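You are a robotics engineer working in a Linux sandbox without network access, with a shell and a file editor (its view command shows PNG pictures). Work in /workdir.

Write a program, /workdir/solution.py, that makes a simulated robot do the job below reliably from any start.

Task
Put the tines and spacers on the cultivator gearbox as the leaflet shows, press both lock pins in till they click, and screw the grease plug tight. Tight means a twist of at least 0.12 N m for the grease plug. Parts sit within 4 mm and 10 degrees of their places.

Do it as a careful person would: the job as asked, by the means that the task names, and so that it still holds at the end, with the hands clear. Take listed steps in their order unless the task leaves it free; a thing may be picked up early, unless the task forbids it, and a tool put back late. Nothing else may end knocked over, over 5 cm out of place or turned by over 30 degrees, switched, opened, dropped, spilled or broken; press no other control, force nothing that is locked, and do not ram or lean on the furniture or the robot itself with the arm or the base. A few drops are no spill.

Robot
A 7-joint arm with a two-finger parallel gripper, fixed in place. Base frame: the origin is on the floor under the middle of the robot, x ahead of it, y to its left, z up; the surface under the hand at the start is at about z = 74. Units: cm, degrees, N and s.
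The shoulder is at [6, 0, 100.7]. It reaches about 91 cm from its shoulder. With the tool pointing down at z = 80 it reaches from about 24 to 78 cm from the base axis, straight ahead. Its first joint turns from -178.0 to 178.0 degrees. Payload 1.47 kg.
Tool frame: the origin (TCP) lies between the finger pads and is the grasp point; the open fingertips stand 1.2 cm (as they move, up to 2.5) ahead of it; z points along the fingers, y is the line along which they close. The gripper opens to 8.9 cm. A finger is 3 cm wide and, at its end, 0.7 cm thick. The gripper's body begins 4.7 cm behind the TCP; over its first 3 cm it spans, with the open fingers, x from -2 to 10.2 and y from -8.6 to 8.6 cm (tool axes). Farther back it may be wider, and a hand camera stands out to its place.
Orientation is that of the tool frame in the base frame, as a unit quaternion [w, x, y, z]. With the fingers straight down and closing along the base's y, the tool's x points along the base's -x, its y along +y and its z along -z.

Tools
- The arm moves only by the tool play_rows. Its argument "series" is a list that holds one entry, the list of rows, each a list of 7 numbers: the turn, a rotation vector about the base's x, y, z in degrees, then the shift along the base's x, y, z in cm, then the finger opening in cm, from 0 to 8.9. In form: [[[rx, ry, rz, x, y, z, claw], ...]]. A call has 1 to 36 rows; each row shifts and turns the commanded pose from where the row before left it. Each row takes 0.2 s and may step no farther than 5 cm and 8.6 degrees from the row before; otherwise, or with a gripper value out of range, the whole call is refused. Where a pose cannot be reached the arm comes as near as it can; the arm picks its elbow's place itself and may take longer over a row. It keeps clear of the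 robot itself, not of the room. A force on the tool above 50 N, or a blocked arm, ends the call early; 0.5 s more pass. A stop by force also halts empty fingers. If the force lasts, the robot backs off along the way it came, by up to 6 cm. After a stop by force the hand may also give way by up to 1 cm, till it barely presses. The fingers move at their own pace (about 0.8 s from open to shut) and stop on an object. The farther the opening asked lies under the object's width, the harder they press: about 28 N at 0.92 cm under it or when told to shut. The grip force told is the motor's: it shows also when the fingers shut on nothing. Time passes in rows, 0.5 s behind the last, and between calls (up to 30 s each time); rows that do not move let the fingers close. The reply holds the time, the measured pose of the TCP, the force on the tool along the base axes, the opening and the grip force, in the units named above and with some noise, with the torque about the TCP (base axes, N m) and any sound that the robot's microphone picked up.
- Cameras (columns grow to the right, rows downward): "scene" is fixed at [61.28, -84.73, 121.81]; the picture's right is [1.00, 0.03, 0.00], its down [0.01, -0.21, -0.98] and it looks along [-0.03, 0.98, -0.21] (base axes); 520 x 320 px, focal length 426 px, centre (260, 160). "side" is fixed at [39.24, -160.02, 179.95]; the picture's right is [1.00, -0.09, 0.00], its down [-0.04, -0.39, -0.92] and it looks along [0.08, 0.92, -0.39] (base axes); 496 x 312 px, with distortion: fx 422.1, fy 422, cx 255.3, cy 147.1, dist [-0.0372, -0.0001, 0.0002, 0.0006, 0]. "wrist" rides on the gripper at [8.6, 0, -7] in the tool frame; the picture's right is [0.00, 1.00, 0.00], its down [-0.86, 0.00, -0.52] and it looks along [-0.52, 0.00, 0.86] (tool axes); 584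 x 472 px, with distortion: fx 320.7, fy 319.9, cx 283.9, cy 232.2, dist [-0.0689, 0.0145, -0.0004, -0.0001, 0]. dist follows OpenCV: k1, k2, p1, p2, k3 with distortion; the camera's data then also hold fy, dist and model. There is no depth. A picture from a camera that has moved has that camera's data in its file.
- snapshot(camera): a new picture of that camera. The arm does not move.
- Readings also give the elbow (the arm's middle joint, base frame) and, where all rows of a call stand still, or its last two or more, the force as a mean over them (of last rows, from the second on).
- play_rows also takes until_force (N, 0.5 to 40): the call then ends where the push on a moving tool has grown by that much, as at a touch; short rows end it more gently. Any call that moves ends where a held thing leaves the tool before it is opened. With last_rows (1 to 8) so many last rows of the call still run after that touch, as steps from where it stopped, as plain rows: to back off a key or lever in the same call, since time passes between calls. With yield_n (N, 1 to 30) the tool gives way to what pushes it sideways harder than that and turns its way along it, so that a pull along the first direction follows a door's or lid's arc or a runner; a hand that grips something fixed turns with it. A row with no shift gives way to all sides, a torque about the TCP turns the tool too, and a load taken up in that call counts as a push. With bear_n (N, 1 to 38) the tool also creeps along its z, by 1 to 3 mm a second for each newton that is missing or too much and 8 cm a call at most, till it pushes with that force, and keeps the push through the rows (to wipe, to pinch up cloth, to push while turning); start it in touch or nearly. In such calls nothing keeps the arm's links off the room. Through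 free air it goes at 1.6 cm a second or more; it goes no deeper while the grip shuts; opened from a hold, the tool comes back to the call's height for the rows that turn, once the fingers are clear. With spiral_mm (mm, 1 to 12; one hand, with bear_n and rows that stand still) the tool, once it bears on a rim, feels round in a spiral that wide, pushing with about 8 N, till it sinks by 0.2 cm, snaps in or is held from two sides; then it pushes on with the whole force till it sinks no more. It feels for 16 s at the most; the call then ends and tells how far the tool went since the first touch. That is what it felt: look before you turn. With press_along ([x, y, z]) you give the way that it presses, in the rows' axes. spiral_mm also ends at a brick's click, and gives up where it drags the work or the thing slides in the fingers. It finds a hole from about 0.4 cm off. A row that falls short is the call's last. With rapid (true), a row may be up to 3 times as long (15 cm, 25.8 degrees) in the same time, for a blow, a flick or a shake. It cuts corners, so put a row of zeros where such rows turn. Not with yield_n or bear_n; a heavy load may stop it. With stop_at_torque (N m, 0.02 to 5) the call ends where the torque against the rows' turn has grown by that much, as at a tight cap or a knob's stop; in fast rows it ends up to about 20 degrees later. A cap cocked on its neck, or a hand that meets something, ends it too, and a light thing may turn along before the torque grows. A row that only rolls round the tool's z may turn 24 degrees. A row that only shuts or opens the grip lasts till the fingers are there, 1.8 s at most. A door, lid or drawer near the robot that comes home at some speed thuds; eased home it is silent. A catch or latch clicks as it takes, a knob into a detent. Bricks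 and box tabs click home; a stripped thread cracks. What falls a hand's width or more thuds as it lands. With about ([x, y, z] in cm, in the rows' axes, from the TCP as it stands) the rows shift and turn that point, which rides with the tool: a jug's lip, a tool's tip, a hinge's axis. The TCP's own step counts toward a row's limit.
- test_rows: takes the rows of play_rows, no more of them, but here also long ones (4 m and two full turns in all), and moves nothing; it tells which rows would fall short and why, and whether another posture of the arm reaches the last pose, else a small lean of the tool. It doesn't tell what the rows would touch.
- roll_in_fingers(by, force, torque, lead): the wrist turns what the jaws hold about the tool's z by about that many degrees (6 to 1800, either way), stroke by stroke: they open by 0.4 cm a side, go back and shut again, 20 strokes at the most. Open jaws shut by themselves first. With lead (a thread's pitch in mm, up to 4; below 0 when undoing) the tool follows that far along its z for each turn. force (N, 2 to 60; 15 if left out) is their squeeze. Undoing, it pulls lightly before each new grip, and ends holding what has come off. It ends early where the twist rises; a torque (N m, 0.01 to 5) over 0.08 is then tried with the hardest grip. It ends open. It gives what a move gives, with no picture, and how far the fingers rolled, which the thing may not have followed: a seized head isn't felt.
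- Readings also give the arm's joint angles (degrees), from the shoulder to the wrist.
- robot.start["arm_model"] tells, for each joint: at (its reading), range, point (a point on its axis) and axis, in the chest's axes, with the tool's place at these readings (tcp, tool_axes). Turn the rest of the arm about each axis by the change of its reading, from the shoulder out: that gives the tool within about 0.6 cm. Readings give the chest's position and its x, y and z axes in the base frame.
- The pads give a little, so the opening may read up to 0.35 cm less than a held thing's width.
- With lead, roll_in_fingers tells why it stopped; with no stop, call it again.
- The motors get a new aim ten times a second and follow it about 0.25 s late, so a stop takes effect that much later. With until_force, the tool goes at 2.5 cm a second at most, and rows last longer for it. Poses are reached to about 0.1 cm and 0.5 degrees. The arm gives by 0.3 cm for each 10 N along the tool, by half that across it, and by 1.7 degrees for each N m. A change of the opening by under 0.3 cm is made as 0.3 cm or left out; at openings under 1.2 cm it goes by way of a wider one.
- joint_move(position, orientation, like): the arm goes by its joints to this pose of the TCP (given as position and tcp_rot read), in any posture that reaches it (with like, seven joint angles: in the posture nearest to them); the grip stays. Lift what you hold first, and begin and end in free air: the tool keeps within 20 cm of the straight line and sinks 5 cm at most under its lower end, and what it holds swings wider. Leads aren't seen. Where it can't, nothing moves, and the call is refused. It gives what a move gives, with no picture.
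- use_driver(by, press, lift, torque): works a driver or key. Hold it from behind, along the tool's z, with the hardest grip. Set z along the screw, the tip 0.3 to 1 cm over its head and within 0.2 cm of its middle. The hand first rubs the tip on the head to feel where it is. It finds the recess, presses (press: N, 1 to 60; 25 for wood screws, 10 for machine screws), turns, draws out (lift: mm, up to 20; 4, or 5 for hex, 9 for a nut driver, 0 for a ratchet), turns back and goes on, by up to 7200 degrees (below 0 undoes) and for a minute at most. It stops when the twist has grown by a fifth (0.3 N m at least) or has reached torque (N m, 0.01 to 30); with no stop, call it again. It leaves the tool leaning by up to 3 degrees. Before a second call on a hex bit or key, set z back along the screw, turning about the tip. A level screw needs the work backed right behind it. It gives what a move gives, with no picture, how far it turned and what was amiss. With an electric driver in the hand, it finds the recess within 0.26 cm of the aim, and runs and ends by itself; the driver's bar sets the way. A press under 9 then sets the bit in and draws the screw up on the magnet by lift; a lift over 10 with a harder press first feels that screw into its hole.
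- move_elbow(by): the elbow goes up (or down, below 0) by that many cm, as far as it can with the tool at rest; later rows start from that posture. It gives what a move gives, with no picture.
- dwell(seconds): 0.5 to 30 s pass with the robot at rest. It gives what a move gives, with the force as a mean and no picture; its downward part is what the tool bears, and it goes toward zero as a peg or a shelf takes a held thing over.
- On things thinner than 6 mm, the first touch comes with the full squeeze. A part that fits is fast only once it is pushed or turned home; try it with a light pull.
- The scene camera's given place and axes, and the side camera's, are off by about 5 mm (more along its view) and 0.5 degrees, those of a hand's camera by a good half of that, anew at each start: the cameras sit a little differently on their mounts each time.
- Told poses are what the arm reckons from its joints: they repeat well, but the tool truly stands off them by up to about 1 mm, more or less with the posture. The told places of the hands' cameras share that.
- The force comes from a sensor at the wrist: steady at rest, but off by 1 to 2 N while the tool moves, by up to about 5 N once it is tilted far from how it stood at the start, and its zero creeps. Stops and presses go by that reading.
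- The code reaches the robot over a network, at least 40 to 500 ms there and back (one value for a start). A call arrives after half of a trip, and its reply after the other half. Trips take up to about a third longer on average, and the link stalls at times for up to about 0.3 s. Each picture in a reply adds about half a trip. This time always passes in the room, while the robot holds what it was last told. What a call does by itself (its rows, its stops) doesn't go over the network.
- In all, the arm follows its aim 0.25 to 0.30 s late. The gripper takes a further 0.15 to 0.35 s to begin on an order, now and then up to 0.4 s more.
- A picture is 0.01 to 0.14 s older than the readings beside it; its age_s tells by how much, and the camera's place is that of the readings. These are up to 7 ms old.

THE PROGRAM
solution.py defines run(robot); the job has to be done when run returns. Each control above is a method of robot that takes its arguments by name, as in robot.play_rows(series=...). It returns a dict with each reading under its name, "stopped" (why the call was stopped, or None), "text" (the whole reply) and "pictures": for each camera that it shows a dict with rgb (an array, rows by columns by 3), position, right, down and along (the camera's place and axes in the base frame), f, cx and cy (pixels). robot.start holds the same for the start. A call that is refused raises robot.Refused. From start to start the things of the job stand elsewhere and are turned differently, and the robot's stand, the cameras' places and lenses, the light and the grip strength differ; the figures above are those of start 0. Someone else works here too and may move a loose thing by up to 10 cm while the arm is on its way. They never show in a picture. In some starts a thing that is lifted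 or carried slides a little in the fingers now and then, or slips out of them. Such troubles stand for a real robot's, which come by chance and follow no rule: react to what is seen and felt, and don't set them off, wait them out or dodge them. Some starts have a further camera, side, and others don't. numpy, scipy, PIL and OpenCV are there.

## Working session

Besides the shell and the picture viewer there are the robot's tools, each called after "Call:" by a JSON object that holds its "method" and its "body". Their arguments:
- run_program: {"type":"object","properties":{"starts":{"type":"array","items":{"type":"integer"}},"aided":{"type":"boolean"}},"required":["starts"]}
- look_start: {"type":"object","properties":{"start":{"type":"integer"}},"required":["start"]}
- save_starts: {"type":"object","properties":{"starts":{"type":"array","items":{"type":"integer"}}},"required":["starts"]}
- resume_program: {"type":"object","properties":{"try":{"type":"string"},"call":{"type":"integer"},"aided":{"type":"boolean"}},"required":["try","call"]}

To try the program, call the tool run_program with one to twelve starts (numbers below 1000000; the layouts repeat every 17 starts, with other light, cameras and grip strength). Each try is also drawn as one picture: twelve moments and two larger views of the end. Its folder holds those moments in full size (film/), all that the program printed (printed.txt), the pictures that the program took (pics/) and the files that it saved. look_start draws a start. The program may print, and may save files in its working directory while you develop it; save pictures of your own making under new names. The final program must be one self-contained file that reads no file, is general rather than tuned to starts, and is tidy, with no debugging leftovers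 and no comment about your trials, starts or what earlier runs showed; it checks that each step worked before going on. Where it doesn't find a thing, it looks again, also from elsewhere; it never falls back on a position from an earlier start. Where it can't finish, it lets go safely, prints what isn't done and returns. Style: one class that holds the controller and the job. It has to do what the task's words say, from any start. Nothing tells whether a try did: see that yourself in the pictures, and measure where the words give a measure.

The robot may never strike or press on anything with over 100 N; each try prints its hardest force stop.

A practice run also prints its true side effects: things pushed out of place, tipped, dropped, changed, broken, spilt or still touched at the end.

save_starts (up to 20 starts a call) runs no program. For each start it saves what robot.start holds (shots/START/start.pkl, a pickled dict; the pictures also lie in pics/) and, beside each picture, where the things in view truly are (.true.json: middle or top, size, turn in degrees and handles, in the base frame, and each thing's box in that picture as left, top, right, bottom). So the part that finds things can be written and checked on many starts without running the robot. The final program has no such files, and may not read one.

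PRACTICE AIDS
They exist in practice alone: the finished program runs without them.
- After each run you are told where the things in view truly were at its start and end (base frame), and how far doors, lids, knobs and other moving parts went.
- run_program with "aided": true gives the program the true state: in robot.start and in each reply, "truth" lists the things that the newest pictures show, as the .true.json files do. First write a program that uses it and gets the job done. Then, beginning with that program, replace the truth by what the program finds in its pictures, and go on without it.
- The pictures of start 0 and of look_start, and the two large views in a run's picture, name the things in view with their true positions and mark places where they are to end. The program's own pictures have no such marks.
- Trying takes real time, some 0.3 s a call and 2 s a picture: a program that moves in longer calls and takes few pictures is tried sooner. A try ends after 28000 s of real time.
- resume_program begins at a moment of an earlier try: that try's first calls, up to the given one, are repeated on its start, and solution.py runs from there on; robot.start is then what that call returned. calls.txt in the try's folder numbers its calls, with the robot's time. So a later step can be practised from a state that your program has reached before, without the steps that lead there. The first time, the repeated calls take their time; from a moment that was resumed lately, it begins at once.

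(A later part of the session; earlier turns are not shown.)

```bash
cd /workdir && cat src/20_vision.py
```

```text
    # ---------------------------------------------------------------- pictures

    def look(self):
        self.rest()
        return self.new_view(self.robot.snapshot(camera="wrist"))

    def new_view(self, reply):
        """The wrist picture of a reply, free of distortion, and the pixels that the hand hides in it."""
        picture = reply["pictures"]["wrist"]
        K = np.array([[picture["f"], 0, picture["cx"]], [0, picture.get("fy", picture["f"]), picture["cy"]], [0, 0, 1]])
        view = SimpleNamespace(rgb=cv2.undistort(picture["rgb"].astype(np.float32), K, np.array(picture.get("dist", np.zeros(5)))),
                               focal=K.diagonal()[:2], centre=K[:2, 2], position=np.array(picture["position"]),
                               axes=Rotation.from_matrix(np.column_stack([picture[k] for k in ("right", "down", "along")])).as_matrix())
        view.hand = np.zeros(view.rgb.shape[:2], np.uint8)
        position, R = self.pose
        for piece in finger_pieces(self.reply["width"]):
            fill(view.hand, self.project(view, position + piece @ R.T))
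        return view

    def camera(self, view):
        """The camera's pose in the board frame, corrected for how it sits on its mount."""
        return (self.axes.T @ (view.position + view.axes @ self.mount[:3] - self.origin),
                self.axes.T @ view.axes @ turn(self.mount[3:], 1))

    def project(self, view, points):
        position, R = self.camera(view)
        local = (points - position) @ R
        return local[..., :2] / np.maximum(local[..., 2:], 0.5) * view.focal + view.centre

    def on_level(self, view, pixels, height):
        position, R = self.camera(view)
        rays = np.insert((pixels - view.centre) / view.focal, 2, 1, axis=-1) @ R.T
        return position + rays * (height - position[2]) / np.minimum(rays[..., 2:], -1e-3)

    def sample(self, view, image, points, outside=0):
        """The image's values at a two-dimensional array of points."""
        pixels = self.project(view, points).astype(np.float32)
        return cv2.remap(image, pixels, None, cv2.INTER_LINEAR, borderValue=outside)

    # ---------------------------------------------------------------- finding the board

    def match_plate(self, view, reach, step, turns):
        """Move the board frame to where the gearbox's blue foot plate fits best; returns how well it does."""
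        red, green, blue = cv2.split(cv2.GaussianBlur(view.rgb, (0, 0), 1) + 4)
        vote = np.clip(np.minimum(blue / green - 1.05, blue / red - 1.1) * 12, -1, 1) * (view.hand == 0)
        level = lambda half: np.dstack([*np.meshgrid(*[np.arange(-half, half + 0.01, step)] * 2), np.ones([round(2 * half / step) + 1] * 2)])
        votes, best = self.sample(view, vote.astype(np.float32), level(reach + 20)), (-np.inf,)
        for degrees in turns:
            x, y, _ = cv2.split(abs(level(20) @ turn(Z, degrees)))
            out = np.maximum(x - 13, y - 7)
            inside, around = (out < 0.01) & (out > -3) & (x > 4), (out > 0.01) & (out < 3) & (x > 4)
            scores = cv2.matchTemplate(votes, np.float32(inside / inside.sum() - around / around.sum()), cv2.TM_CCORR)
            _, score, _, corner = cv2.minMaxLoc(scores)
            best = max(best, (score / 2, degrees, corner))
        score, degrees, corner = best
        self.origin = self.origin + self.axes @ np.r_[np.multiply(corner, step) - reach, 0]
        self.axes = self.axes @ turn(Z, degrees)
        if self.axes[:, 1] @ (self.origin - self.joint_points[0]) < 0:
            self.axes = self.axes @ turn(Z, 180)
        return score

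    def find_hole(self, view, middle, half, search):
        """The pixel in the middle of a dark hole in a level face, or None. Unequal halves make it a slot."""
        res, rim = 0.04, 0.3
        grey = view.rgb.mean(2)
        steps = np.arange(-round((max(half) + rim) / res), round((max(half) + rim) / res) + 1) * res
        wide = np.arange(-round(search / res) - len(steps) // 2, round(search / res) + len(steps) // 2 + 1) * res
        patch = middle + np.dstack([*np.meshgrid(wide, wide), np.zeros([len(wide)] * 2)])
        if angle(unit(self.camera(view)[0] - middle), Z) > 44 or self.sample(view, view.hand, patch, 1).mean() > 0.2:
            return None
        slot = half[0] != half[1]
        outline = lambda x, y: np.maximum(abs(x) / half[0], abs(y) / half[1]) if slot else np.hypot(x, y) / half[0]
        size = outline(*np.meshgrid(steps, steps))
        scores = cv2.matchTemplate(self.sample(view, grey, patch), cv2.GaussianBlur(np.float32(size > 1), (0, 0), 1.2),
                                   cv2.TM_CCOEFF_NORMED, mask=np.float32(size < 1 + rim / max(half)))
        _, score, _, (column, row) = cv2.minMaxLoc(np.nan_to_num(scores, posinf=0, neginf=0))
        found = patch[row + len(steps) // 2, column + len(steps) // 2]
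        t, across = np.arange(32) * np.pi / 16, np.linspace(-0.2, 0.2, 41)
        rays = np.column_stack([np.cos(t), np.sin(t), 0 * t])
        terms = np.column_stack([rays[:, :2], np.ones(32), np.cos(2 * t)])
        for _ in range(3):
            profile = self.sample(view, grey, found + rays[:, None] * (1 / outline(*rays.T[:2])[:, None] + across)[..., None])
            rise = np.maximum(np.gradient(cv2.GaussianBlur(profile, (9, 1), 2), axis=1), 0) ** 3
            offsets = rise @ across / (rise.sum(1) + 1e-9)
            shift = np.linalg.lstsq(terms, offsets, rcond=None)[0]
            found = found + (*shift[:2], 0)
        return self.project(view, found) if score > 0.75 and np.std(offsets - terms @ shift) < 0.04 else None

    def calibrate(self, views):
        """Fit the board's pose and the camera's mount to the holes in the views; returns the sightings that agree."""
        start = np.r_[self.origin, rotvec(self.axes)[2], np.zeros(6)]
        leeway = np.array([2, 2, 0.1, 2, 0.3, 0.3, 0.6, 0.4, 0.4, 0.4])
        start[2] = BOARD_HEIGHT

        def misses(x):
            self.origin, self.axes, self.mount = x[:3], turn(Z, x[3]), x[4:]
            apart = [(self.project(view, hole) - pixel) / view.focal * np.linalg.norm(hole - self.camera(view)[0])
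                     for view, hole, pixel in seen]
            return np.r_[np.ravel(apart) / 0.03, (x - start) / leeway]

        for search in (1.0, 0.4):
            seen = [(view, np.array(hole), self.find_hole(view, np.array(hole), half, search)) for view in views for hole, half in HOLES
                    if half[0] == half[1] or abs(unit(self.camera(view)[0] - hole)[0]) < 0.3]
            seen = [sighting for sighting in seen if sighting[2] is not None]
            errors = misses(least_squares(misses, np.r_[self.origin, rotvec(self.axes)[2], self.mount], loss="cauchy").x)
        return int((np.hypot(*errors[:-10].reshape(-1, 2).T) < 2.5).sum())

    def view_from(self, place, angles):
        """The view from a place, or None if the arm cannot get there."""
        pose = (np.array(place, float), hand(*angles))
        if self.strain(pose) == np.inf:
            return None
        self.travel(pose, None if self.held else 8.9)
        return self.look()

    def find_board(self):
        """Find the board from where the hand is, else from further places round the robot; returns views of it."""
        start, view = np.array(self.reply["position"]), self.new_view(self.reply)
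        for bearing in (0, 0, 30, -30, 60, -60, 90, -90):
            self.origin, self.axes = np.r_[(turn(Z, bearing) @ start)[:2], BOARD_HEIGHT], np.eye(3)
            if view is None:
                self.swing_to((40 * Z, hand(np.degrees(np.arctan2(*self.origin[1::-1])), -31)))
                view = self.look()
            if self.match_plate(view, 70, 1.0, range(0, 180, 5)) > 0.3:
                views = self.measure_board(9)
                if views:
                    return views
            view = None
        raise RuntimeError("the gearbox and its board are nowhere to be seen")

    def measure_board(self, sightings):
        """Put the board frame right, by the foot plate and then by that many sightings of holes; returns the views, or None."""
        views = [self.view_from(*SURVEY[0])]
        if views[0] is None or self.match_plate(views[0], 20, 0.5, range(-30, 31, 3)) < 0.35:
            return None
        self.match_plate(views[0], 1, 0.125, np.arange(-3, 3.1, 0.5))
        for count, viewpoint in enumerate(SEARCH[1:], 2):
            views += filter(None, [self.view_from(*viewpoint)])
            if count >= len(SURVEY) and self.calibrate(views) >= sightings:
                return views
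        return None

    def check_board(self):
        """Measure the board anew, and go by that if it has been shifted; see whether the loose parts are where they were."""
        before, shifted = (self.origin, self.axes, self.mount), False
        try:
            views = self.measure_board(6)
            if views:
                self.notice_moves(views)
                shifted = max(np.linalg.norm(self.origin - before[0] + x * (self.axes - before[1])[:, 0]) for x in (-20, 20)) > 0.25
            self.knocked = False
        finally:
            if not shifted:
                self.origin, self.axes, self.mount = before

    def survey(self):
        """Find the board, measure it, and find the pins and the plug on it."""
        views = self.find_board()
        self.balance_colours(views[0])
        pegs = [part for part in self.parts if part.kind in PEGS]
        for part in reversed(pegs):
            score, pose = self.find(part, views)[0]
            part.pose = pose if score > SURE[part.kind] else None
        for part in pegs:
            if part.pose is None:
                self.search(part)
        if pegs[0].pose[0][0] < pegs[1].pose[0][0]:
            pegs[0].pose, pegs[1].pose = pegs[1].pose, pegs[0].pose
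```

```bash
cd /workdir && sed -n 245,366p src/00_head.py
```

```text
def new_hold(at, R, width, back=4.0):
    """A part's pose (at, R) in the tool frame, the fingers' opening, and how far the hand stands back before and after."""
    return SimpleNamespace(at=np.array(at), R=R, width=width, back=back)


def backed_off(pose, hold):
    return pose[0] - hold.back * pose[1][:, 2], pose[1]


def round_hold(kind, slant, corner, along, beyond, piece=0):
    """A hold on a cylinder whose axis makes an angle with the fingers. The point of the fingertips' edge
    at x = corner lies that far along the axis, and beyond it."""
    R, width = turn(Y, slant - 90), 2 * SHAPES[kind][piece][0]
    return new_hold((corner, 0, fingertip(width)) - R @ (along, 0, beyond), R, width)


def round_holds(kind):
    """The holds that a ring or a peg can be fitted with, and those that only serve to move it."""
    radius, start, end = SHAPES[kind][0]
    reach = min(radius - 0.16, max(0.8, 0.6 * radius), 1.1)
    standing = [(slant, 1.5, min(end - 0.15, 0.8), beyond) for slant, beyond in ((45, 0), (35, -0.15), (55, 0.15))]
    upright = [(0, corner, min(end - 0.12, 0.8), 0) for corner in (0, 0.8)] + [(18, 1.5, min(end - 0.12, 0.8), -0.6)]
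    if kind == "lock pin":
        fitting = [(slant, -1.5, along, reach) for along in (-0.25, 0.25) for slant in (45, 60, 35)] + upright[:1]
        others = [(90, 0, along, reach) for along in (0, 0.9, -0.9, 1.6, -1.6)]
        others += [(90 + s * tilt, 1.5 * s, s * along, reach)
                   for tilt, along in ((15, 0.8), (15, 0), (15, 1.6), (30, 0.4), (45, 0.2), (23, 0.2), (35, 0.1), (40, 0.1), (52, 0.1)) for s in (1, -1)]
        others += [(*grip, reach, 1) for grip in ((90, 0, 2.9), (90, 0, 3.5), (75, -1.5, 1.6), (75, -1.5, 2.1), (60, -1.5, 1.9),
                                                  (45, -1.5, 2.4), (105, 1.5, 4.0), (120, 1.5, 3.2))]
    elif kind == "grease plug":
        fitting = upright + [(45, -1.5, -0.3, 1.05), (60, -1.5, -0.2, 0.9), (35, -1.5, -0.6, 1.05), (40, 1.5, 0.9, -0.3)]
        others = [(90, 0, along, beyond) for beyond in (reach, 0.35) for along in (0, 1.1, -1.1)]
        others += [(90 + s * tilt, 1.5 * s, s * 0.4, 0.9) for tilt in (20, 40) for s in (1, -1)]
        others += [(135, -1.5, -0.5, 0), (180, 0, -0.5, 0)]
    else:
        fitting = [(80 if kind == "end collar" else 90, 1.5, min(end - 0.15, 0.4), reach)] + standing
        others = [(90, 0, 0, reach), (65, -1.5, -0.3, reach), (62, 1.5, end - 0.15, -0.2), (55, 1.5, end - 0.15, -0.5)]
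        others += upright
    fitting, others = ([round_hold(kind, *grip) for grip in grips] for grips in (fitting, others))
    if kind in PEGS:
        length = SHAPES[kind][1][2] - start
        others += [new_hold((x, -start - length / 2, fingertip(length) - reach), turn(Z, 90), length) for x in (0, 1.0, -1.0)]
    return fitting, others


def tine_holds():
    """A tine is fitted pinched by its disc, between two arms. A fallen one is moved by an arm's tip or by its hub."""
    fitting = [new_hold((-5 * np.sin(np.radians(lean)), 0, fingertip(0.3) + 1.85), hand(90, -lean - gap).T, 0.3, 8.0)
               for gap in (0, 60, -60, 120, -120, 180) for lean in (0, 10, -10, 19, -19)]
    others = []
    for lean, depth in ((0, 0.9), (20, 0.85), (-20, 0.85), (40, 0.45), (-40, 0.45)):
        for corners, degrees in zip(part_pieces("tine")[3::2], TINE_TURNS):
            inward, across = unit(corners[:4].mean(0) - corners[4:].mean(0)), turn(X, degrees) @ Z
            R = turn(Y, lean) @ np.array([across, np.cross(inward, across), inward])
            others.append(new_hold((fingertip(0.3) - depth) * Z - R @ corners.mean(0), R, 0.3))
    for stub in (round_hold("tine", *grip) for grip in ((0, 0, -0.27, 0), (25, 1.5, -0.27, -0.35), (45, 1.5, -0.27, 0))):
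        others += [new_hold(stub.at, stub.R @ turn(X, spin) @ turn(Z, face), stub.width)
                   for spin in range(0, 360, 30) for face in (0, 180)]
    return fitting, others


def part_holds(kind):
    """The ways to hold a part, with the camera on either side, each with a cost."""
    (fitting, others), points = tine_holds() if kind == "tine" else round_holds(kind), part_points(kind)
    holds = [SimpleNamespace(at=flip @ hold.at, R=flip @ hold.R, width=hold.width, back=hold.back, fitting=n < len(fitting),
                             cost=1.5 * np.sqrt(n / len(fitting + others)))
             for n, hold in enumerate(fitting + others) for flip in (np.eye(3), turn(Z, 180))]
    return [hold for hold in holds if hand_gap(hold.at + points @ hold.R.T, hold.width + 0.5).min() > 0]


def hand_gap(points, opening):
    """Distance of points, given in the tool frame, from the fingers, the hand and its camera."""
    x, y, z = points[:, 0], abs(points[:, 1]), points[:, 2]
    back, half = fingertip(opening) - z, opening / 2
    outer = half + np.interp(back, [0, 3.2, 5.6], [0.7, 1.5, 4.15])
    finger = np.maximum.reduce([abs(x) - 1.5, half - y, y - outer, -back, back - 10])
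    body = np.maximum.reduce([abs(x) - np.interp(-z, [7.4, 7.7, 10], [2, 4, 4.3]), y - 5.3, z + 4.7, -z - 29,
                              (abs(x) + y) / np.sqrt(2) - np.interp(-z, [15, 18], [5.3, 6.8])])
    camera = np.maximum.reduce([abs(x - 6.3) - 4.1, y - 4.5, z + 5.8, -z - 12])
    return np.minimum.reduce([finger, body, camera])


def hand_corners(opening):
    """The outermost points of the hand in the tool frame."""
    half, tip = opening / 2, fingertip(opening)
    rims = [(x, y, z) for x in (-1.5, 0, 1.5) for y, z in ((half, tip), (half + 0.7, tip), (half + 4.15, tip - 5.6))]
    rims += [(10.4, 4.5, -5.8), (10.4, 4.5, -12), (-4, 4.3, -7.7), (-4.3, 4.3, -10)]
    return np.vstack([rims, np.multiply(rims, (1, -1, 1))])


def finger_pieces(opening):
    """The fingers, their links and the palm as convex pieces in the tool frame."""
    half, tip = opening / 2, fingertip(opening)
    pad = [(x, y, tip - back) for x in (-1.5, 1.5) for y, back in ((half, 0), (half + 0.7, 0), (half, 5), (half + 1.6, 3.2))]
    link = [(x, y, z) for x in (-1.6, 1.6) for y, z in ((half + 0.3, tip - 4), (half + 1.9, tip - 4), (half + 3, tip - 5.8), (6, -7), (1, -7))]
    palm = grid((-2.2, 2.2), (-6, 6), (-8, -5.2), step=20)
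    return [np.multiply(piece, (1, side, 1)) for piece in (pad, link) for side in (1, -1)] + [palm]


def fill(mask, pixels, value=1):
    """Paint the convex hull of the pixels."""
    cv2.fillConvexPoly(mask, cv2.convexHull(np.int32(np.clip(pixels, -4000, 4000) * 16)), value, cv2.LINE_8, 4)


def likeness(tone, colour):
    """How much each pixel, as logarithms relative to the board's wood, looks like a colour: -1 to 1."""
    light, red, blue = tone.mean(2), tone[..., 0] - tone[..., 1], tone[..., 2] - tone[..., 1]
    grey = np.minimum.reduce([(red + 0.25) / 0.06, (0.4 - red) / 0.1, (0.42 - blue) / 0.08, (blue + 0.3) / 0.1])
    if colour == "black":
        light = light - np.clip(cv2.morphologyEx(light, cv2.MORPH_CLOSE, np.ones((71, 71))), -0.9, 0)
        vote = np.minimum.reduce([grey, (-0.55 - light) / 0.2, np.maximum((blue - red - 0.05) / 0.1, (-0.95 - light) / 0.25)])
    elif colour == "steel":
        vote = np.minimum(grey, np.clip((blue - red - 0.14) / 0.08, -np.clip((light + 1.2) / 0.5, 0, 1), np.clip((light + 1.7) / 0.7, 0.1, 1)))
    elif colour == "red":
        vote = np.maximum(np.minimum((red - np.interp(light, [-2.6, -1.8], [0.2, 0.5])) / 0.2, (blue + 0.4) / 0.1), np.minimum(-(light + 2.6) / 0.5, 0))
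    elif colour in ("blue", "deep blue"):
        vote = np.minimum((blue - 0.36) / 0.1, (blue - red - (0.6 if colour == "blue" else 1.25)) / 0.15)
    else:
        vote = np.minimum((-blue - (0.33 if colour == "brass" else np.interp(light, [-2, -1.3], [0.35, 0.7]))) / 0.15, (0.7 - red) / 0.1)
    return np.clip(vote, -1, 1).astype(np.float32)
```

```bash
cd /workdir && cat src/22_parts.py
```

```text
    # ---------------------------------------------------------------- seeing parts

    def balance_colours(self, view):
        """Take the board's wood as the measure of light and colour."""
        bare = grid((-24, 24), (-11, -8), (0, 0), step=0.5)[None]
        self.wood = np.median(self.sample(view, view.rgb, bare)[self.sample(view, view.hand, bare, 1) == 0], axis=0)

    def tone(self, view):
        return np.log((cv2.GaussianBlur(view.rgb, (0, 0), 0.7) + 8) / (self.wood + 8)).astype(np.float32)

    def evidence(self, view, part, position=None):
        """For each colour of a part, where the view shows it (up to 1), does not (down to -1), or cannot tell (0).

        Other things of a like colour say nothing for it, and those in front of the position nothing against it."""
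        eye, R = self.camera(view)
        things = self.fixtures + [(p.pose[0] + piece @ p.pose[1].T, COLOURS[p.kind][n % len(COLOURS[p.kind])])
                                  for p in self.parts if p is not part and p.pose is not None
                                  for n, piece in enumerate(self.pieces[p.kind])]
        things = [(piece, colour, depth) for piece, colour in things for depth in [((piece - eye) @ R[:, 2]).min()] if depth > 1]

        def covered(chosen, with_hand):
            mask = view.hand * np.uint8(with_hand)
            for piece in chosen:
                fill(mask, self.project(view, piece))
            return cv2.dilate(mask, np.ones((4, 4))) > 0

        tone = self.tone(view)
        reach = np.inf if position is None else (position - eye) @ R[:, 2] + 1
        hidden, votes = covered([piece for piece, _, depth in things if depth < reach and piece[:, 2].max() > 1], True), []
        for colour in COLOURS[part.kind]:
            vote = likeness(tone, colour)
            alike = covered([piece for piece, other, _ in things if other in ALIKE[colour]], "black" in ALIKE[colour])
            sure = np.maximum(likeness(tone, "deep blue"), 0) if colour == "blue" else 0
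            votes.append(np.where(vote > 0, np.where(alike, sure, vote), vote * ~hidden).astype(np.float32))
        return votes, hidden

    def windows(self, views, part, position):
        found = [self.window(view, part, position) for view in views]
        return sorted(filter(None, found), key=lambda window: -window.shown)[:4]

    def window(self, view, part, position):
        """The square of a view's evidence round a part at a position, or None if that is out of sight."""
        eye, R = self.camera(view)
        depth, middle = (position - eye) @ R[:, 2], self.project(view, position)
        if depth < 4 or (middle < -20).any() or (middle > np.add(view.hand.shape[::-1], 20)).any():
            return None
        kind, (votes, hidden) = part.kind, self.evidence(view, part, position)
        size = 160 if kind == "tine" else 64
        half = view.focal[0] * (1.2 * np.linalg.norm(self.points[kind], axis=1).max() + 0.9) / depth
        scale = size / (2 * half)
        warp = np.column_stack([np.eye(2) * scale, (size - 1) / 2 - middle * scale])

        def cut(image, **options):
            return cv2.warpAffine(cv2.GaussianBlur(image, (0, 0), 0.3 / scale), warp, (size, size), **options)

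        votes = np.dstack([cut(vote) for vote in votes])
        return SimpleNamespace(view=view, eye=eye, R=R, focal=view.focal * scale * 4, size=size, votes=votes,
                               tone=self.tone(view), hidden=np.uint8(hidden), shown=np.maximum(votes[..., 0], 0).sum(),
                               centre=(view.centre - middle) * scale * 4 + (4 * size - 1) / 2)

    def draw(self, window, kind, pose):
        """The part's silhouette in a window, one layer for each of its colours."""
        R, shift = pose[1].T @ window.R, (pose[0] - window.eye) @ window.R

        def pixels(points):
            local = points @ R + shift
            return local[:, :2] / np.maximum(local[:, 2:], 0.5) * window.focal + window.centre

        layers = np.zeros((len(COLOURS[kind]), 4 * window.size, 4 * window.size), np.uint8)
        for n, piece in enumerate(self.pieces[kind]):
            fill(layers[n % len(layers)], pixels(piece), 255)
        if kind not in PEGS:
            ends = np.split(pixels(prism(BORE, *SHAPES[kind][0][1:])).astype(np.float32), 2)
            area, through = cv2.intersectConvexConvex(*map(cv2.convexHull, ends))
            if area > 1:
                fill(layers[0], through[:, 0], 0)
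        layers[1:] &= ~layers[0]
        return np.dstack([cv2.resize(layer, (window.size,) * 2, interpolation=cv2.INTER_AREA) for layer in layers]) / np.float32(255)

    def agreement(self, windows, kind, pose):
        """How well the silhouette fits the part's colour in the windows, at best 1."""
        scores, weights = [0.0], [1e-6]
        for window in windows:
            shape = self.draw(window, kind, pose)
            band = np.atleast_3d(cv2.dilate(shape, np.ones((7, 7)))) - shape
            filled = (shape * window.votes - 0.5 * band * np.maximum(window.votes, 0)).sum((0, 1))
            scores.append(filled.sum() / (shape.sum() + 1))
            weights.append(window.shown ** 2)
        return np.average(scores, weights=weights)

    def edge_matches(self, window, kind, pose, reach):
        """For points on the part's edges: the point, the nearest sharp edge's pixel and normal, how far that is, and how clear."""
        view, (points, along) = window.view, seen_edges(kind, (window.eye - pose[0]) @ pose[1])
        pixels, ahead = (self.project(view, pose[0] + p @ pose[1].T) for p in (points, points + 0.01 * along))
        free = self.sample(view, window.hidden, (pose[0] + points @ pose[1].T)[None], 1)[0] == 0
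        normals, across = unit((ahead - pixels)[:, ::-1] * (1, -1)), np.arange(-9, 9.1, 0.5)
        profiles = np.exp(cv2.remap(window.tone, np.float32(pixels[:, None] + across[:, None] * normals[:, None]), None,
                                    cv2.INTER_LINEAR, borderMode=cv2.BORDER_REPLICATE))
        slopes = np.linalg.norm(np.gradient(profiles, 0.5, axis=1), axis=2)
        sharp = (slopes[:, 5:-5] - (slopes[:, :-10] + slopes[:, 10:]) / 2) / profiles[:, 5:-5].mean(2)
        peak = (slopes[:, 5:-5] >= slopes[:, 4:-6]) & (slopes[:, 5:-5] >= slopes[:, 6:-4])
        clear = np.clip(sharp / 0.12, 0, 1) * peak
        best = np.argmax(clear * np.exp(-0.5 * (across[5:-5] / reach) ** 2), axis=1)
        offsets = across[5:-5][best]
        return points, pixels + offsets[:, None] * normals, normals, offsets, clear[np.arange(len(best)), best] * free, free

    def score(self, windows, kind, pose):
        """How well a part at a pose explains the colours and edges in the windows, at best 1."""
        if not windows:
            return 0.0
        offsets, clear, free = map(np.concatenate, zip(*[self.edge_matches(window, kind, pose, 1)[3:] for window in windows]))
        support = np.average(np.where(free, clear * np.exp(-0.5 * offsets ** 2), 0.2), weights=free + 0.3)
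        return 0.65 * support + 0.35 * self.agreement(windows, kind, pose)

    def fit(self, windows, kind, pose, leeway, axes=np.eye(3), rough=True):
        """The pose near this one that fits the windows best, first by silhouettes, if it is rough, and then by edges.

        leeway is the pose's doubt along and about the axes."""
        def moved(x):
            return pose[0] + axes @ x[:3], turn(axes @ x[3:], 1) @ pose[1]

        def area_misses(x):
            wrong = [abs(window.votes) * self.draw(window, kind, moved(x)) - np.maximum(window.votes, 0) for window in windows]
            return np.concatenate([x / leeway] + [0.45 * cv2.GaussianBlur(image, (0, 0), blur).ravel() for image in wrong])

        def edge_misses(x):
            position, R = moved(x)
            return np.concatenate([x / leeway] + [
                0.5 * np.linalg.norm(position + points @ R.T - window.eye, axis=1) / np.linalg.norm(position - window.eye) * np.sqrt(clear / (1 + (2 * offsets / reach) ** 2)) * ((self.project(window.view, position + points @ R.T) - pixels) * normals).sum(1)
                for window, (points, pixels, normals, offsets, clear, _) in zip(windows, matches)])

        def improved(misses, x):
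            steps = np.diag(np.repeat((0.15, 1.0) if kind == "tine" else (0.06, 3.0), 3))[leeway > (0.02, 0.02, 0.02, 0.5, 0.5, 0.5)]
            J = np.column_stack([misses(x + step) - misses(x - step) for step in steps]) / 2
            change = np.clip(-np.linalg.solve(J.T @ J, J.T @ misses(x)), -12, 12) @ steps
            return min((x + t * change for t in (0, 0.4, 1, 2)), key=lambda x: np.square(misses(x)).sum())

        x = np.zeros(6)
        for blur in (3, 2, 2, 1.2, 1.2) * rough * (2 if kind == "tine" else 1):
            x = improved(area_misses, x)
        for reach in (4, 3, 2, 2, 1.5, 1):
            matches = [self.edge_matches(window, kind, moved(x), reach) for window in windows]
            x = improved(edge_misses, x)
        return moved(x)

    def fit_resting(self, windows, kind, pose):
        """The best fit near a pose with the part at rest on the board or the table: (score, pose)."""
        for _ in range(3):
            before, pose = pose, settled(self.points[kind], self.fit(windows, kind, pose, ON_LEVEL))
            if abs(pose[0][2] - before[0][2]) < 0.05:
                break
        inside = kind != "tine" and sunk(pose[0] + self.points[kind] @ pose[1].T) > 0.3
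        return self.score(windows, kind, pose) - 0.3 * inside, pose

    def blobs(self, view, part):
        """The places on the table where a view shows about as much of the part's colour as the part has."""
        radius, start, end = SHAPES[part.kind][-1 if part.kind == "tine" else 0]
        mask = cv2.morphologyEx(np.uint8(self.evidence(view, part)[0][0] > 0.3), cv2.MORPH_CLOSE, np.ones((3, 3)))
        _, _, boxes, middles = cv2.connectedComponentsWithStats(cv2.morphologyEx(mask, cv2.MORPH_OPEN, np.ones((4, 4))))
        places = self.on_level(view, middles[1:], min(radius, 1.2))
        areas = boxes[1:, 4] * np.square(np.linalg.norm(places - self.camera(view)[0], axis=1) / view.focal[0])
        share = areas / max(np.pi * radius ** 2, 2 * radius * (end - start))
        return places[(share > 0.2) & (share < 4) & (abs(places[:, 0]) < 52) & (places[:, 1] > -23.5) & (places[:, 1] < 21)]

    def tumbled(self, part, views, place, upright):
        """The pose near a place in which a tine covers most red in the views, by a random search that narrows.

        The tine is turned anyhow, or it stands upright as in a holder."""
        random, count = np.random.default_rng(0), 12000
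        points, votes = random.choice(self.points["tine"], 70), [self.evidence(view, part)[0][0] for view in views]
        positions = place * (1, 1, 0) + random.uniform((-9, -9, 7 if upright else 1), (9, 9, 11), (count, 3))
        freedom = np.array([1, 0.03, 0.03] if upright else [1, 1, 1])
        turns = Rotation.from_rotvec(random.normal(0, 2, (count, 3)) * freedom)
        for spread in (1.2, 1.0, 0.8, 0.6, 0.4, 0.3, 0.2):
            matrices = turns.as_matrix()
            placed = positions[:, None] + points @ matrices.transpose(0, 2, 1)
            scores = np.minimum(placed[..., 2].min(1) + 1, 0) * 0.1
            for view, vote in zip(views, votes):
                facing = np.hypot((unit(positions - self.camera(view)[0]) * matrices[..., 0]).sum(1), 0.3)
                vote = cv2.GaussianBlur(np.maximum(vote, (1 - 0.5 * spread) * vote), (0, 0), 6 * spread)
                scores += facing * self.sample(view, vote, placed).mean(1)
            best = np.argsort(-scores)[:count // 30]
            pose, best = (positions[best[0]], matrices[best[0]]), np.repeat(best, 30)
            positions = positions[best] + random.normal(0, 0.7 * spread, (count, 3))
            turns = Rotation.from_rotvec(random.normal(0, 0.15 * spread, (count, 3)) * freedom) * turns[best]
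        return pose

    def find_at(self, part, views, place):
        """The best fit of the part near a place, lying in any way: (score, pose)."""
        kind, fits = part.kind, [(0.0, None)]
        if kind == "tine":
            for position, R in (self.tumbled(part, views, place, upright) for upright in (False, True)):
                windows = self.windows(views, part, position)
                poses = [self.fit(windows, kind, (position, R @ turn(X, spin)), ANYHOW) for spin in (0, 60) if windows]
                fits += [(self.score(windows, kind, pose) - 0.02, pose) for pose in poses]
                fits += [self.fit_resting(windows, kind, pose) for pose in poses if abs(pose[1][2, 0]) > 0.97]
        else:
            windows = self.windows(views, part, place)
            for turns in resting_turns(kind):
                guesses = [set_down(self.points[kind], (place, R)) for R in turns]
                guesses.sort(key=lambda pose: -self.agreement(windows, kind, pose))
                fits += [self.fit_resting(windows, kind, pose) for pose in guesses[:12] if windows]
        return max(fits, key=lambda fit: fit[0])

    def find(self, part, views, near=np.zeros(3), within=np.inf):
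        """Fits of the part wherever the views show its colour, the best first: (score, pose)."""
        places = []
        for place in (place for view in views for place in self.blobs(view, part)):
            if np.linalg.norm((place - near)[:2]) < within and all(np.linalg.norm(place - other) > 1 for other in places):
                places.append(place)
        return sorted([self.find_at(part, views, place) for place in places] + [(0.0, None)], key=lambda fit: -fit[0])

    def close_views(self, part, place):
        """Two views of a place from near and from different sides, where there are such."""
        obstacles, views, sights = self.obstacles(part), [], []
        tree, far = cKDTree(obstacles), 10 * (part.kind == "tine")
        for distance, tilt, heading in ((d + far, t, h) for d in (19, 25, 31) for t in (0, -20, 15) for h in (90, 0, 180, 45, 135, -45, -135, -90)):
            R = hand(heading, tilt)
            sight = R @ (-0.52, 0, 0.86)
            pose = (place - distance * sight - R @ (8.6, 0, -7), R)
            if (len(views) < 2 and all(angle(sight, other) > 35 for other in sights) and self.clearance(pose, 8.9, obstacles) > 1.5
                    and tree.query(place - np.arange(3, distance, 0.5)[:, None] * sight)[0].min() > 1 and self.strain(pose) < 2):
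                views.append(self.view_from(pose[0], (heading, tilt)))
                sights.append(sight)
        return views

    def examine(self, part, guess):
        """Look from near at what may be the part; True if it is, with its pose noted."""
        part.pose, kind = guess, part.kind
        views, part.pose = self.close_views(part, guess[0]), None
        fits = [self.find(part, views, guess[0], 3)[0], self.find_at(part, views, guess[0])]
        for pose in filter(None, [max(fits, key=lambda fit: fit[0])[1], guess]):
            windows = self.windows(views, part, pose[0])
            propped = self.fit(windows, kind, pose, ANYHOW)
            fits.append((self.score(windows, kind, propped) - 0.06, propped))
        score, pose = max(fits, key=lambda fit: fit[0])
        if score > SURE[kind]:
            pose = self.find_key(views, pose, part.last) if kind == "tine" else pose
            part.pose, part.examined = pose, True
            part.mounted = self.off_seat(part, pose[0]) < 0.45 and abs(pose[1][:, 0] @ part.way) > 0.93
        return score > SURE[kind]

    def find_key(self, views, pose, last):
        """Of the three like poses of a tine's arms, the one that has the flat of the bore where the views show it."""
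        y, z = np.meshgrid(*[np.arange(-1.5, 1.51, 0.05)] * 2)
        bore = cv2.GaussianBlur(np.float32((np.hypot(y, z) > 0.93) | (z > 0.68)), (0, 0), 1.5)[6:-6, 6:-6]
        hub = np.float32(np.hypot(y, z) < 1.2)[6:-6, 6:-6]

        def match(view, R):
            x = SHAPES["tine"][0][2] * np.sign((self.camera(view)[0] - pose[0]) @ R[:, 0])
            face = self.sample(view, np.exp(self.tone(view)[..., 0]), pose[0] + np.dstack([0 * y + x, y, z]) @ R.T)
            return np.nan_to_num(cv2.matchTemplate(face, bore, cv2.TM_CCOEFF_NORMED, mask=hub), posinf=0).max()

        return pose[0], max((pose[1] @ turn(X, spin) for spin in (0, 120, 240)),
                            key=lambda R: max([0.8] + [match(view, R) for view in views]) + 0.01 * R[:, 2] @ last[1][:, 2])

    @staticmethod
    def off_seat(part, position):
        """How far a position is from the way between a part's mouth and its seat."""
        depth = np.clip((position - part.mouth) @ part.way, 0.3, (part.seat - part.mouth) @ part.way + 0.5)
        return np.linalg.norm(part.mouth + depth * part.way - position)

    def search(self, part):
        """Look for a part from place after place, beginning near where it was last."""
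        at_rest = part.last and part.last[0][2] < set_down(self.points[part.kind], part.last)[0][2] + 0.5
        if part.last and (at_rest or self.off_seat(part, part.last[0]) < 2) and self.examine(part, part.last):
            return
        views, examined = [], []
        near = part.last[0] if part.last else np.zeros(3)
        for viewpoint in sorted(SEARCH, key=lambda viewpoint: np.linalg.norm((viewpoint[0] - near)[:2])):
            views += filter(None, [self.view_from(*viewpoint)])
            for score, pose in self.find(part, views[-3:])[:3]:
                if score > SURE[part.kind] - 0.02 * len(views) and all(np.linalg.norm(pose[0] - other) > 1.5 for other in examined):
                    examined.append(pose[0])
                    if self.examine(part, pose):
                        return
        raise RuntimeError("the %s is nowhere to be seen" % part.name)

    def notice_moves(self, views):
        """Forget the pose of each loose ring or peg whose place a view shows bare."""
        for part in self.parts:
            if part.pose and part is not self.held and not part.mounted and part.kind != "tine":
                if any(self.agreement([window], part.kind, part.pose) < -0.6 for window in self.windows(views, part, part.pose[0])):
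                    self.lose(part)

    def locate(self, part):
        """Look at a part from where the hand is and bring its pose up to date; None if it does not lie so.

        The more the view grazes the board, the less it is trusted for the distance."""
        view, kind, before = self.look(), part.kind, part.pose
        windows = self.windows([view], part, before[0])
        fits = [self.fit(windows, kind, before, ON_LEVEL, rough=rough) for rough in (False, True)]
        score, pose = max(((self.score(windows, kind, pose), pose) for pose in fits), key=lambda fit: fit[0])
        sight = before[0] - self.camera(view)[0]
        ahead, doubt = unit(sight * (1, 1, 0)), 0.15 * max(0, np.hypot(*sight[:2]) / max(-sight[2], 1) - 1)
        pose = (pose[0] - np.clip((pose[0] - before[0]) @ ahead, -doubt, doubt) * ahead, pose[1])
        if before is part.home:
            pose = before if np.linalg.norm(pose[0] - before[0]) < 0.6 else pose
        elif kind != "tine" and not part.mounted:
            otherwise = self.find(part, [view], before[0], 2.5)[0][0]
            score *= otherwise < score + (0.3 if part.examined else 0.08)
        part.pose, part.last = pose if score > 0.55 * SURE[kind] else None, before
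        self.notice_moves([view])

    def see_held(self, part, least):
        """Look at the held part, and note how it sits in the fingers if that is more than least from what was thought.

        Returns by how much that is."""
        before, (position, R), kind = self.held_pose(), self.pose, part.kind
        windows = self.windows([self.look()], part, before[0])
        across = unit(np.cross(Z + 0.01 * R[:, 2], R[:, 1]))
        axes = np.column_stack([across, R[:, 1], np.cross(across, R[:, 1])])
        starts = [(before, IN_HAND, False), (before, IN_HAND, True)]
        if kind == "tine":
            slid = [(before[0] + axes @ (aside, 0, down), turn(R[:, 1], swing) @ before[1])
                    for aside in np.arange(-2, 2.1, 1) for down in np.arange(0, 4.1, 0.8) for swing in range(-24, 25, 8)]
            starts += [(pose, 2.5 * IN_HAND, True) for pose in sorted(slid, key=lambda pose: -self.agreement(windows, kind, pose))[:6]]
        fits = [(self.score(windows, kind, pose) - 0.06 * rough, pose)
                for start, leeway, rough in starts for pose in [self.fit(windows, kind, start, leeway, axes, rough)]]
        score, pose = max(fits, key=lambda fit: fit[0])
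        apart = max(np.linalg.norm(pose[0] - before[0]), np.linalg.norm(rotvec(pose[1] @ before[1].T)) / 25)
        if apart < (0 if kind == "tine" else least) or score < (1 if kind == "tine" else 0.6) * SURE[kind]:
            return 0.0
        part.hold = new_hold(R.T @ (pose[0] - position), R.T @ pose[1], part.hold.width, part.hold.back)
        return apart
```

```bash
cd /workdir && cat src/30_plan.py
```

```text
    # ---------------------------------------------------------------- choosing a hold

    @staticmethod
    def lift(part, pose):
        """The way up from a pose, out of a cradle or a holder."""
        return (0.0 if part.mounted else 8.5 if part.kind == "tine" and abs(pose[1][2, 0]) < 0.2 else 3.0) * Z

    def best_pose(self, kind, hold, place, opening, obstacles, way):
        """The easiest tool pose that has a part at a place, with room to back off and to go a way: (cost, pose)."""
        best = (np.inf, None)
        turns = [place[1] @ turn(X, spin) @ hold.R.T for spin in ([0] if kind == "tine" else range(0, 360, 10))]
        for R in sorted(turns, key=lambda R: R[2, 2]):
            pose, lean = (place[0] - R @ hold.at, R), angle(-R[:, 2], Z)
            cost = (lean / (36 if kind == "tine" else 60)) ** 2
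            if lean > 66 or cost >= best[0]:
                break
            if min(self.headroom(pose, width) for width in (opening, hold.width)) < 0.08:
                continue
            gap = min(self.clearance(pose, width, obstacles) for width in (opening, hold.width))
            if gap < 0.08:
                continue
            near = [(pose[0] + t * step, R) for step in (way, -hold.back * R[:, 2]) for t in (0.3, 0.6, 1)]
            room = min(self.clearance(other, opening, obstacles) for other in near)
            cost += 2 * max(0, 0.6 - gap) + max(0, 1 - room)
            if room > 0.08 and cost < best[0]:
                best = min(best, (cost + max(self.strain(other) for other in (pose, near[2], near[5])), pose), key=lambda option: option[0])
        return best

    def takes(self, part, pose, holds, obstacles, swing=0):
        """The ways to take a part that lies at a pose, the easiest first.

        With a swing, the fingers close on it askew by that angle, and leave the way they came."""
        found, R, way = [], turn(Z, swing) @ pose[1], self.lift(part, pose) * (not swing)
        lies = [(pose[0], R)] + [(pose[0], R @ turn(Z, 180))] * (part.kind not in PEGS + ("tine",))
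        span = np.ptp(self.pieces[part.kind][0] @ pose[1].T @ frame_along(R[:, 0])[:, 1])
        itself = pose[0] + self.points[part.kind] @ pose[1].T
        for hold, lie in ((hold, lie) for hold in holds for lie in lies):
            best = SimpleNamespace(cost=np.inf)
            for play, risk in ((1.6, 0), (1.0, 0.5), (0.55, 1.2)):
                opening = (span if swing else hold.width) + play
                if hold.cost + risk < best.cost:
                    cost, pick = self.best_pose(part.kind, hold, lie, opening, obstacles, way)
                    cost += sum(2 for missed in part.missed if pick and steps_between(missed, pick, 0.7, 12) == 1)
                    if hold.cost + risk + cost < best.cost and not (swing and self.clearance(pick, opening, itself) < 0.1):
                        best = SimpleNamespace(cost=hold.cost + risk + cost, hold=hold, pick=pick, opening=opening, swing=swing)
            found += [best] * int(best.cost < np.inf)
        return sorted(found, key=lambda take: take.cost)

    def plan(self, part, takes, places, obstacles, way=None):
        """The easiest pair of a take and one of the places, given as (cost, pose), to bring the part to; or None.

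        The place is come at from the given way off, else from above."""
        best, least = None, np.inf
        for take, (extra, place) in ((take, place) for take in takes for place in places):
            if take.cost + extra < least:
                cost, put = self.best_pose(part.kind, take.hold, place, take.hold.width + 1.0, obstacles,
                                           self.lift(part, place) if way is None else way)
                cost += take.cost + extra + (np.linalg.norm(rotvec(put[1] @ take.pick[1].T)) / 240 if put else 0)
                if cost < least:
                    best, least = SimpleNamespace(take=take, put=put, place=place, cost=cost), cost
        return best

    def plan_fitting(self, part, obstacles):
        takes = self.takes(part, part.pose, [hold for hold in self.holds[part.kind] if hold.fitting], obstacles)
        if part.kind in PEGS:
            proud = 1.4 if part.kind == "lock pin" else 0.0
            return self.plan(part, takes, [(0, (part.seat + proud * Z, frame_along(-Z)))], obstacles)
        turns = [np.eye(3), turn(Z, 180)] if part.kind == "tine" else [frame_along(part.way)]
        return self.plan(part, takes, [(0, (part.seat, R)) for R in turns], obstacles, part.mouth - part.way - part.seat)

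    def plan_aside(self, part):
        """A plan that brings a part to a better place than the one it has."""
        obstacles = self.obstacles(part)
        takes = self.takes(part, part.pose, self.holds[part.kind], obstacles)
        if not takes and part.kind != "tine":
            holds = [hold for hold in self.holds[part.kind] if hold.width == self.holds[part.kind][0].width]
            for swing in (2, 15, 30, 40, 47, 53):
                takes = takes or [take for sign in (1, -1) for take in self.takes(part, part.pose, holds, obstacles, sign * swing)]
        places = self.rest_places(part) if takes else []
        here = min([cost for cost, place in places if steps_between(place, part.pose, 1.5, 22) == 1] + [np.inf])
        return self.plan(part, takes[:25], [(cost, place) for cost, place in places if cost < here], obstacles)

    def obstacles_in_turn(self, part):
        """What will be in the way of a part when its turn has come."""
        stack = [other for other in self.parts if part.kind in PEGS and other.kind not in PEGS]
        return np.vstack([self.obstacles(part, *stack)] + [other.seat + self.points[other.kind] for other in stack])

    @staticmethod
    def free_spots(tree):
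        """The spots on the board's front that are farthest from the obstacles in a tree."""
        spots = []
        for spot in sorted(grid((-15, 15), (-15, -13), (1, 1), step=1), key=lambda spot: -tree.query(spot)[0]):
            if len(spots) < 4 and all(np.linalg.norm(spot - other) > 3 for other in spots):
                spots.append(spot)
        return spots

    def rest_places(self, part):
        """Free places to lay a part down, with the cost of going on from there: (cost, pose)."""
        points, obstacles, holds = self.points[part.kind], self.obstacles_in_turn(part), self.holds[part.kind]
        tree, places = cKDTree(np.vstack([self.obstacles(part), obstacles])), []
        if part.kind == "tine":
            spots = [np.array([x, y, 1.0]) for x in (20, -20) for y in (-8, -6)]
            turns = [turn(Z, heading) @ frame_along(face * Z) for heading in range(0, 60, 15) for face in (1, -1)]
            holds, extra = [hold for hold in holds if hold.width > 1 and abs(hold.R[2, 0]) < 0.8], 8
        else:
            spots = self.free_spots(tree)
            turns = [turn(Z, heading) for heading in (range(0, 360, 30) if part.kind in PEGS else (50, 70, 90, 110, 130))]
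            turns += [frame_along(-Z)] * (part.kind != "lock pin")
            holds, extra = [hold for hold in holds if hold.fitting][:4 if part.kind == "lock pin" else 10], 0
        for spot, R in ((spot, R) for spot in spots for R in turns):
            pose = set_down(points, (spot - 0.8 * R[:, 0] * (part.kind == "lock pin"), R))
            placed = pose[0] + points @ R.T
            if tree.query(placed)[0].min() > 0.5 and not floor_height(placed).any():
                cost = extra + 2 * (part.kind not in PEGS + ("tine",) and abs(R[2, 0]) > 0.9)
                places += [(cost + take.cost, (pose[0] + 0.03 * Z, R)) for take in self.takes(part, pose, holds, obstacles)[:1]]
        places = sorted(places, key=lambda place: place[0])[:14]
        if part.kind == "tine":
            places += self.upright_places(part)
        elif part.home:
            places.append((0.0, (part.home[0] + 0.1 * Z, part.home[1])))
        return sorted(places, key=lambda place: place[0])

    def upright_places(self, part):
        """A tine in a free holder, or leaning against an empty inner holder's front; the farther its flat is from the top, the dearer."""
        places, others = [], [other.pose[0] for other in self.parts if other.kind == "tine" and other is not part and other.pose]
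        for spin, face in ((spin, face) for spin in range(-120, 181, 60) for face in (0, 180)):
            for kind, (x, y, z), _ in STACK:
                spot = np.array([part.side * x, y, z + 0.1])
                if kind == "tine" and all(np.linalg.norm(spot - other) > 6 for other in others):
                    places.append((abs(spin) / 40, (spot, turn(X, spin) @ turn(Z, face))))
            for extra, spot in ((1, np.multiply(LEANING, (part.side, 1, 1))), (3, np.multiply(LEANING, (-part.side, 1, 1)))):
                if all(np.linalg.norm(spot - other) > 6 for other in others):
                    leaning = [set_down(self.points["tine"], (spot, turn(X, -15) @ turn(Z, 90 + face) @ turn(X, spin + rock)))
                               for rock in range(-8, 9)]
                    places.append((extra + abs(spin) / 40, min(leaning, key=lambda pose: pose[0][2])))
        return places
```

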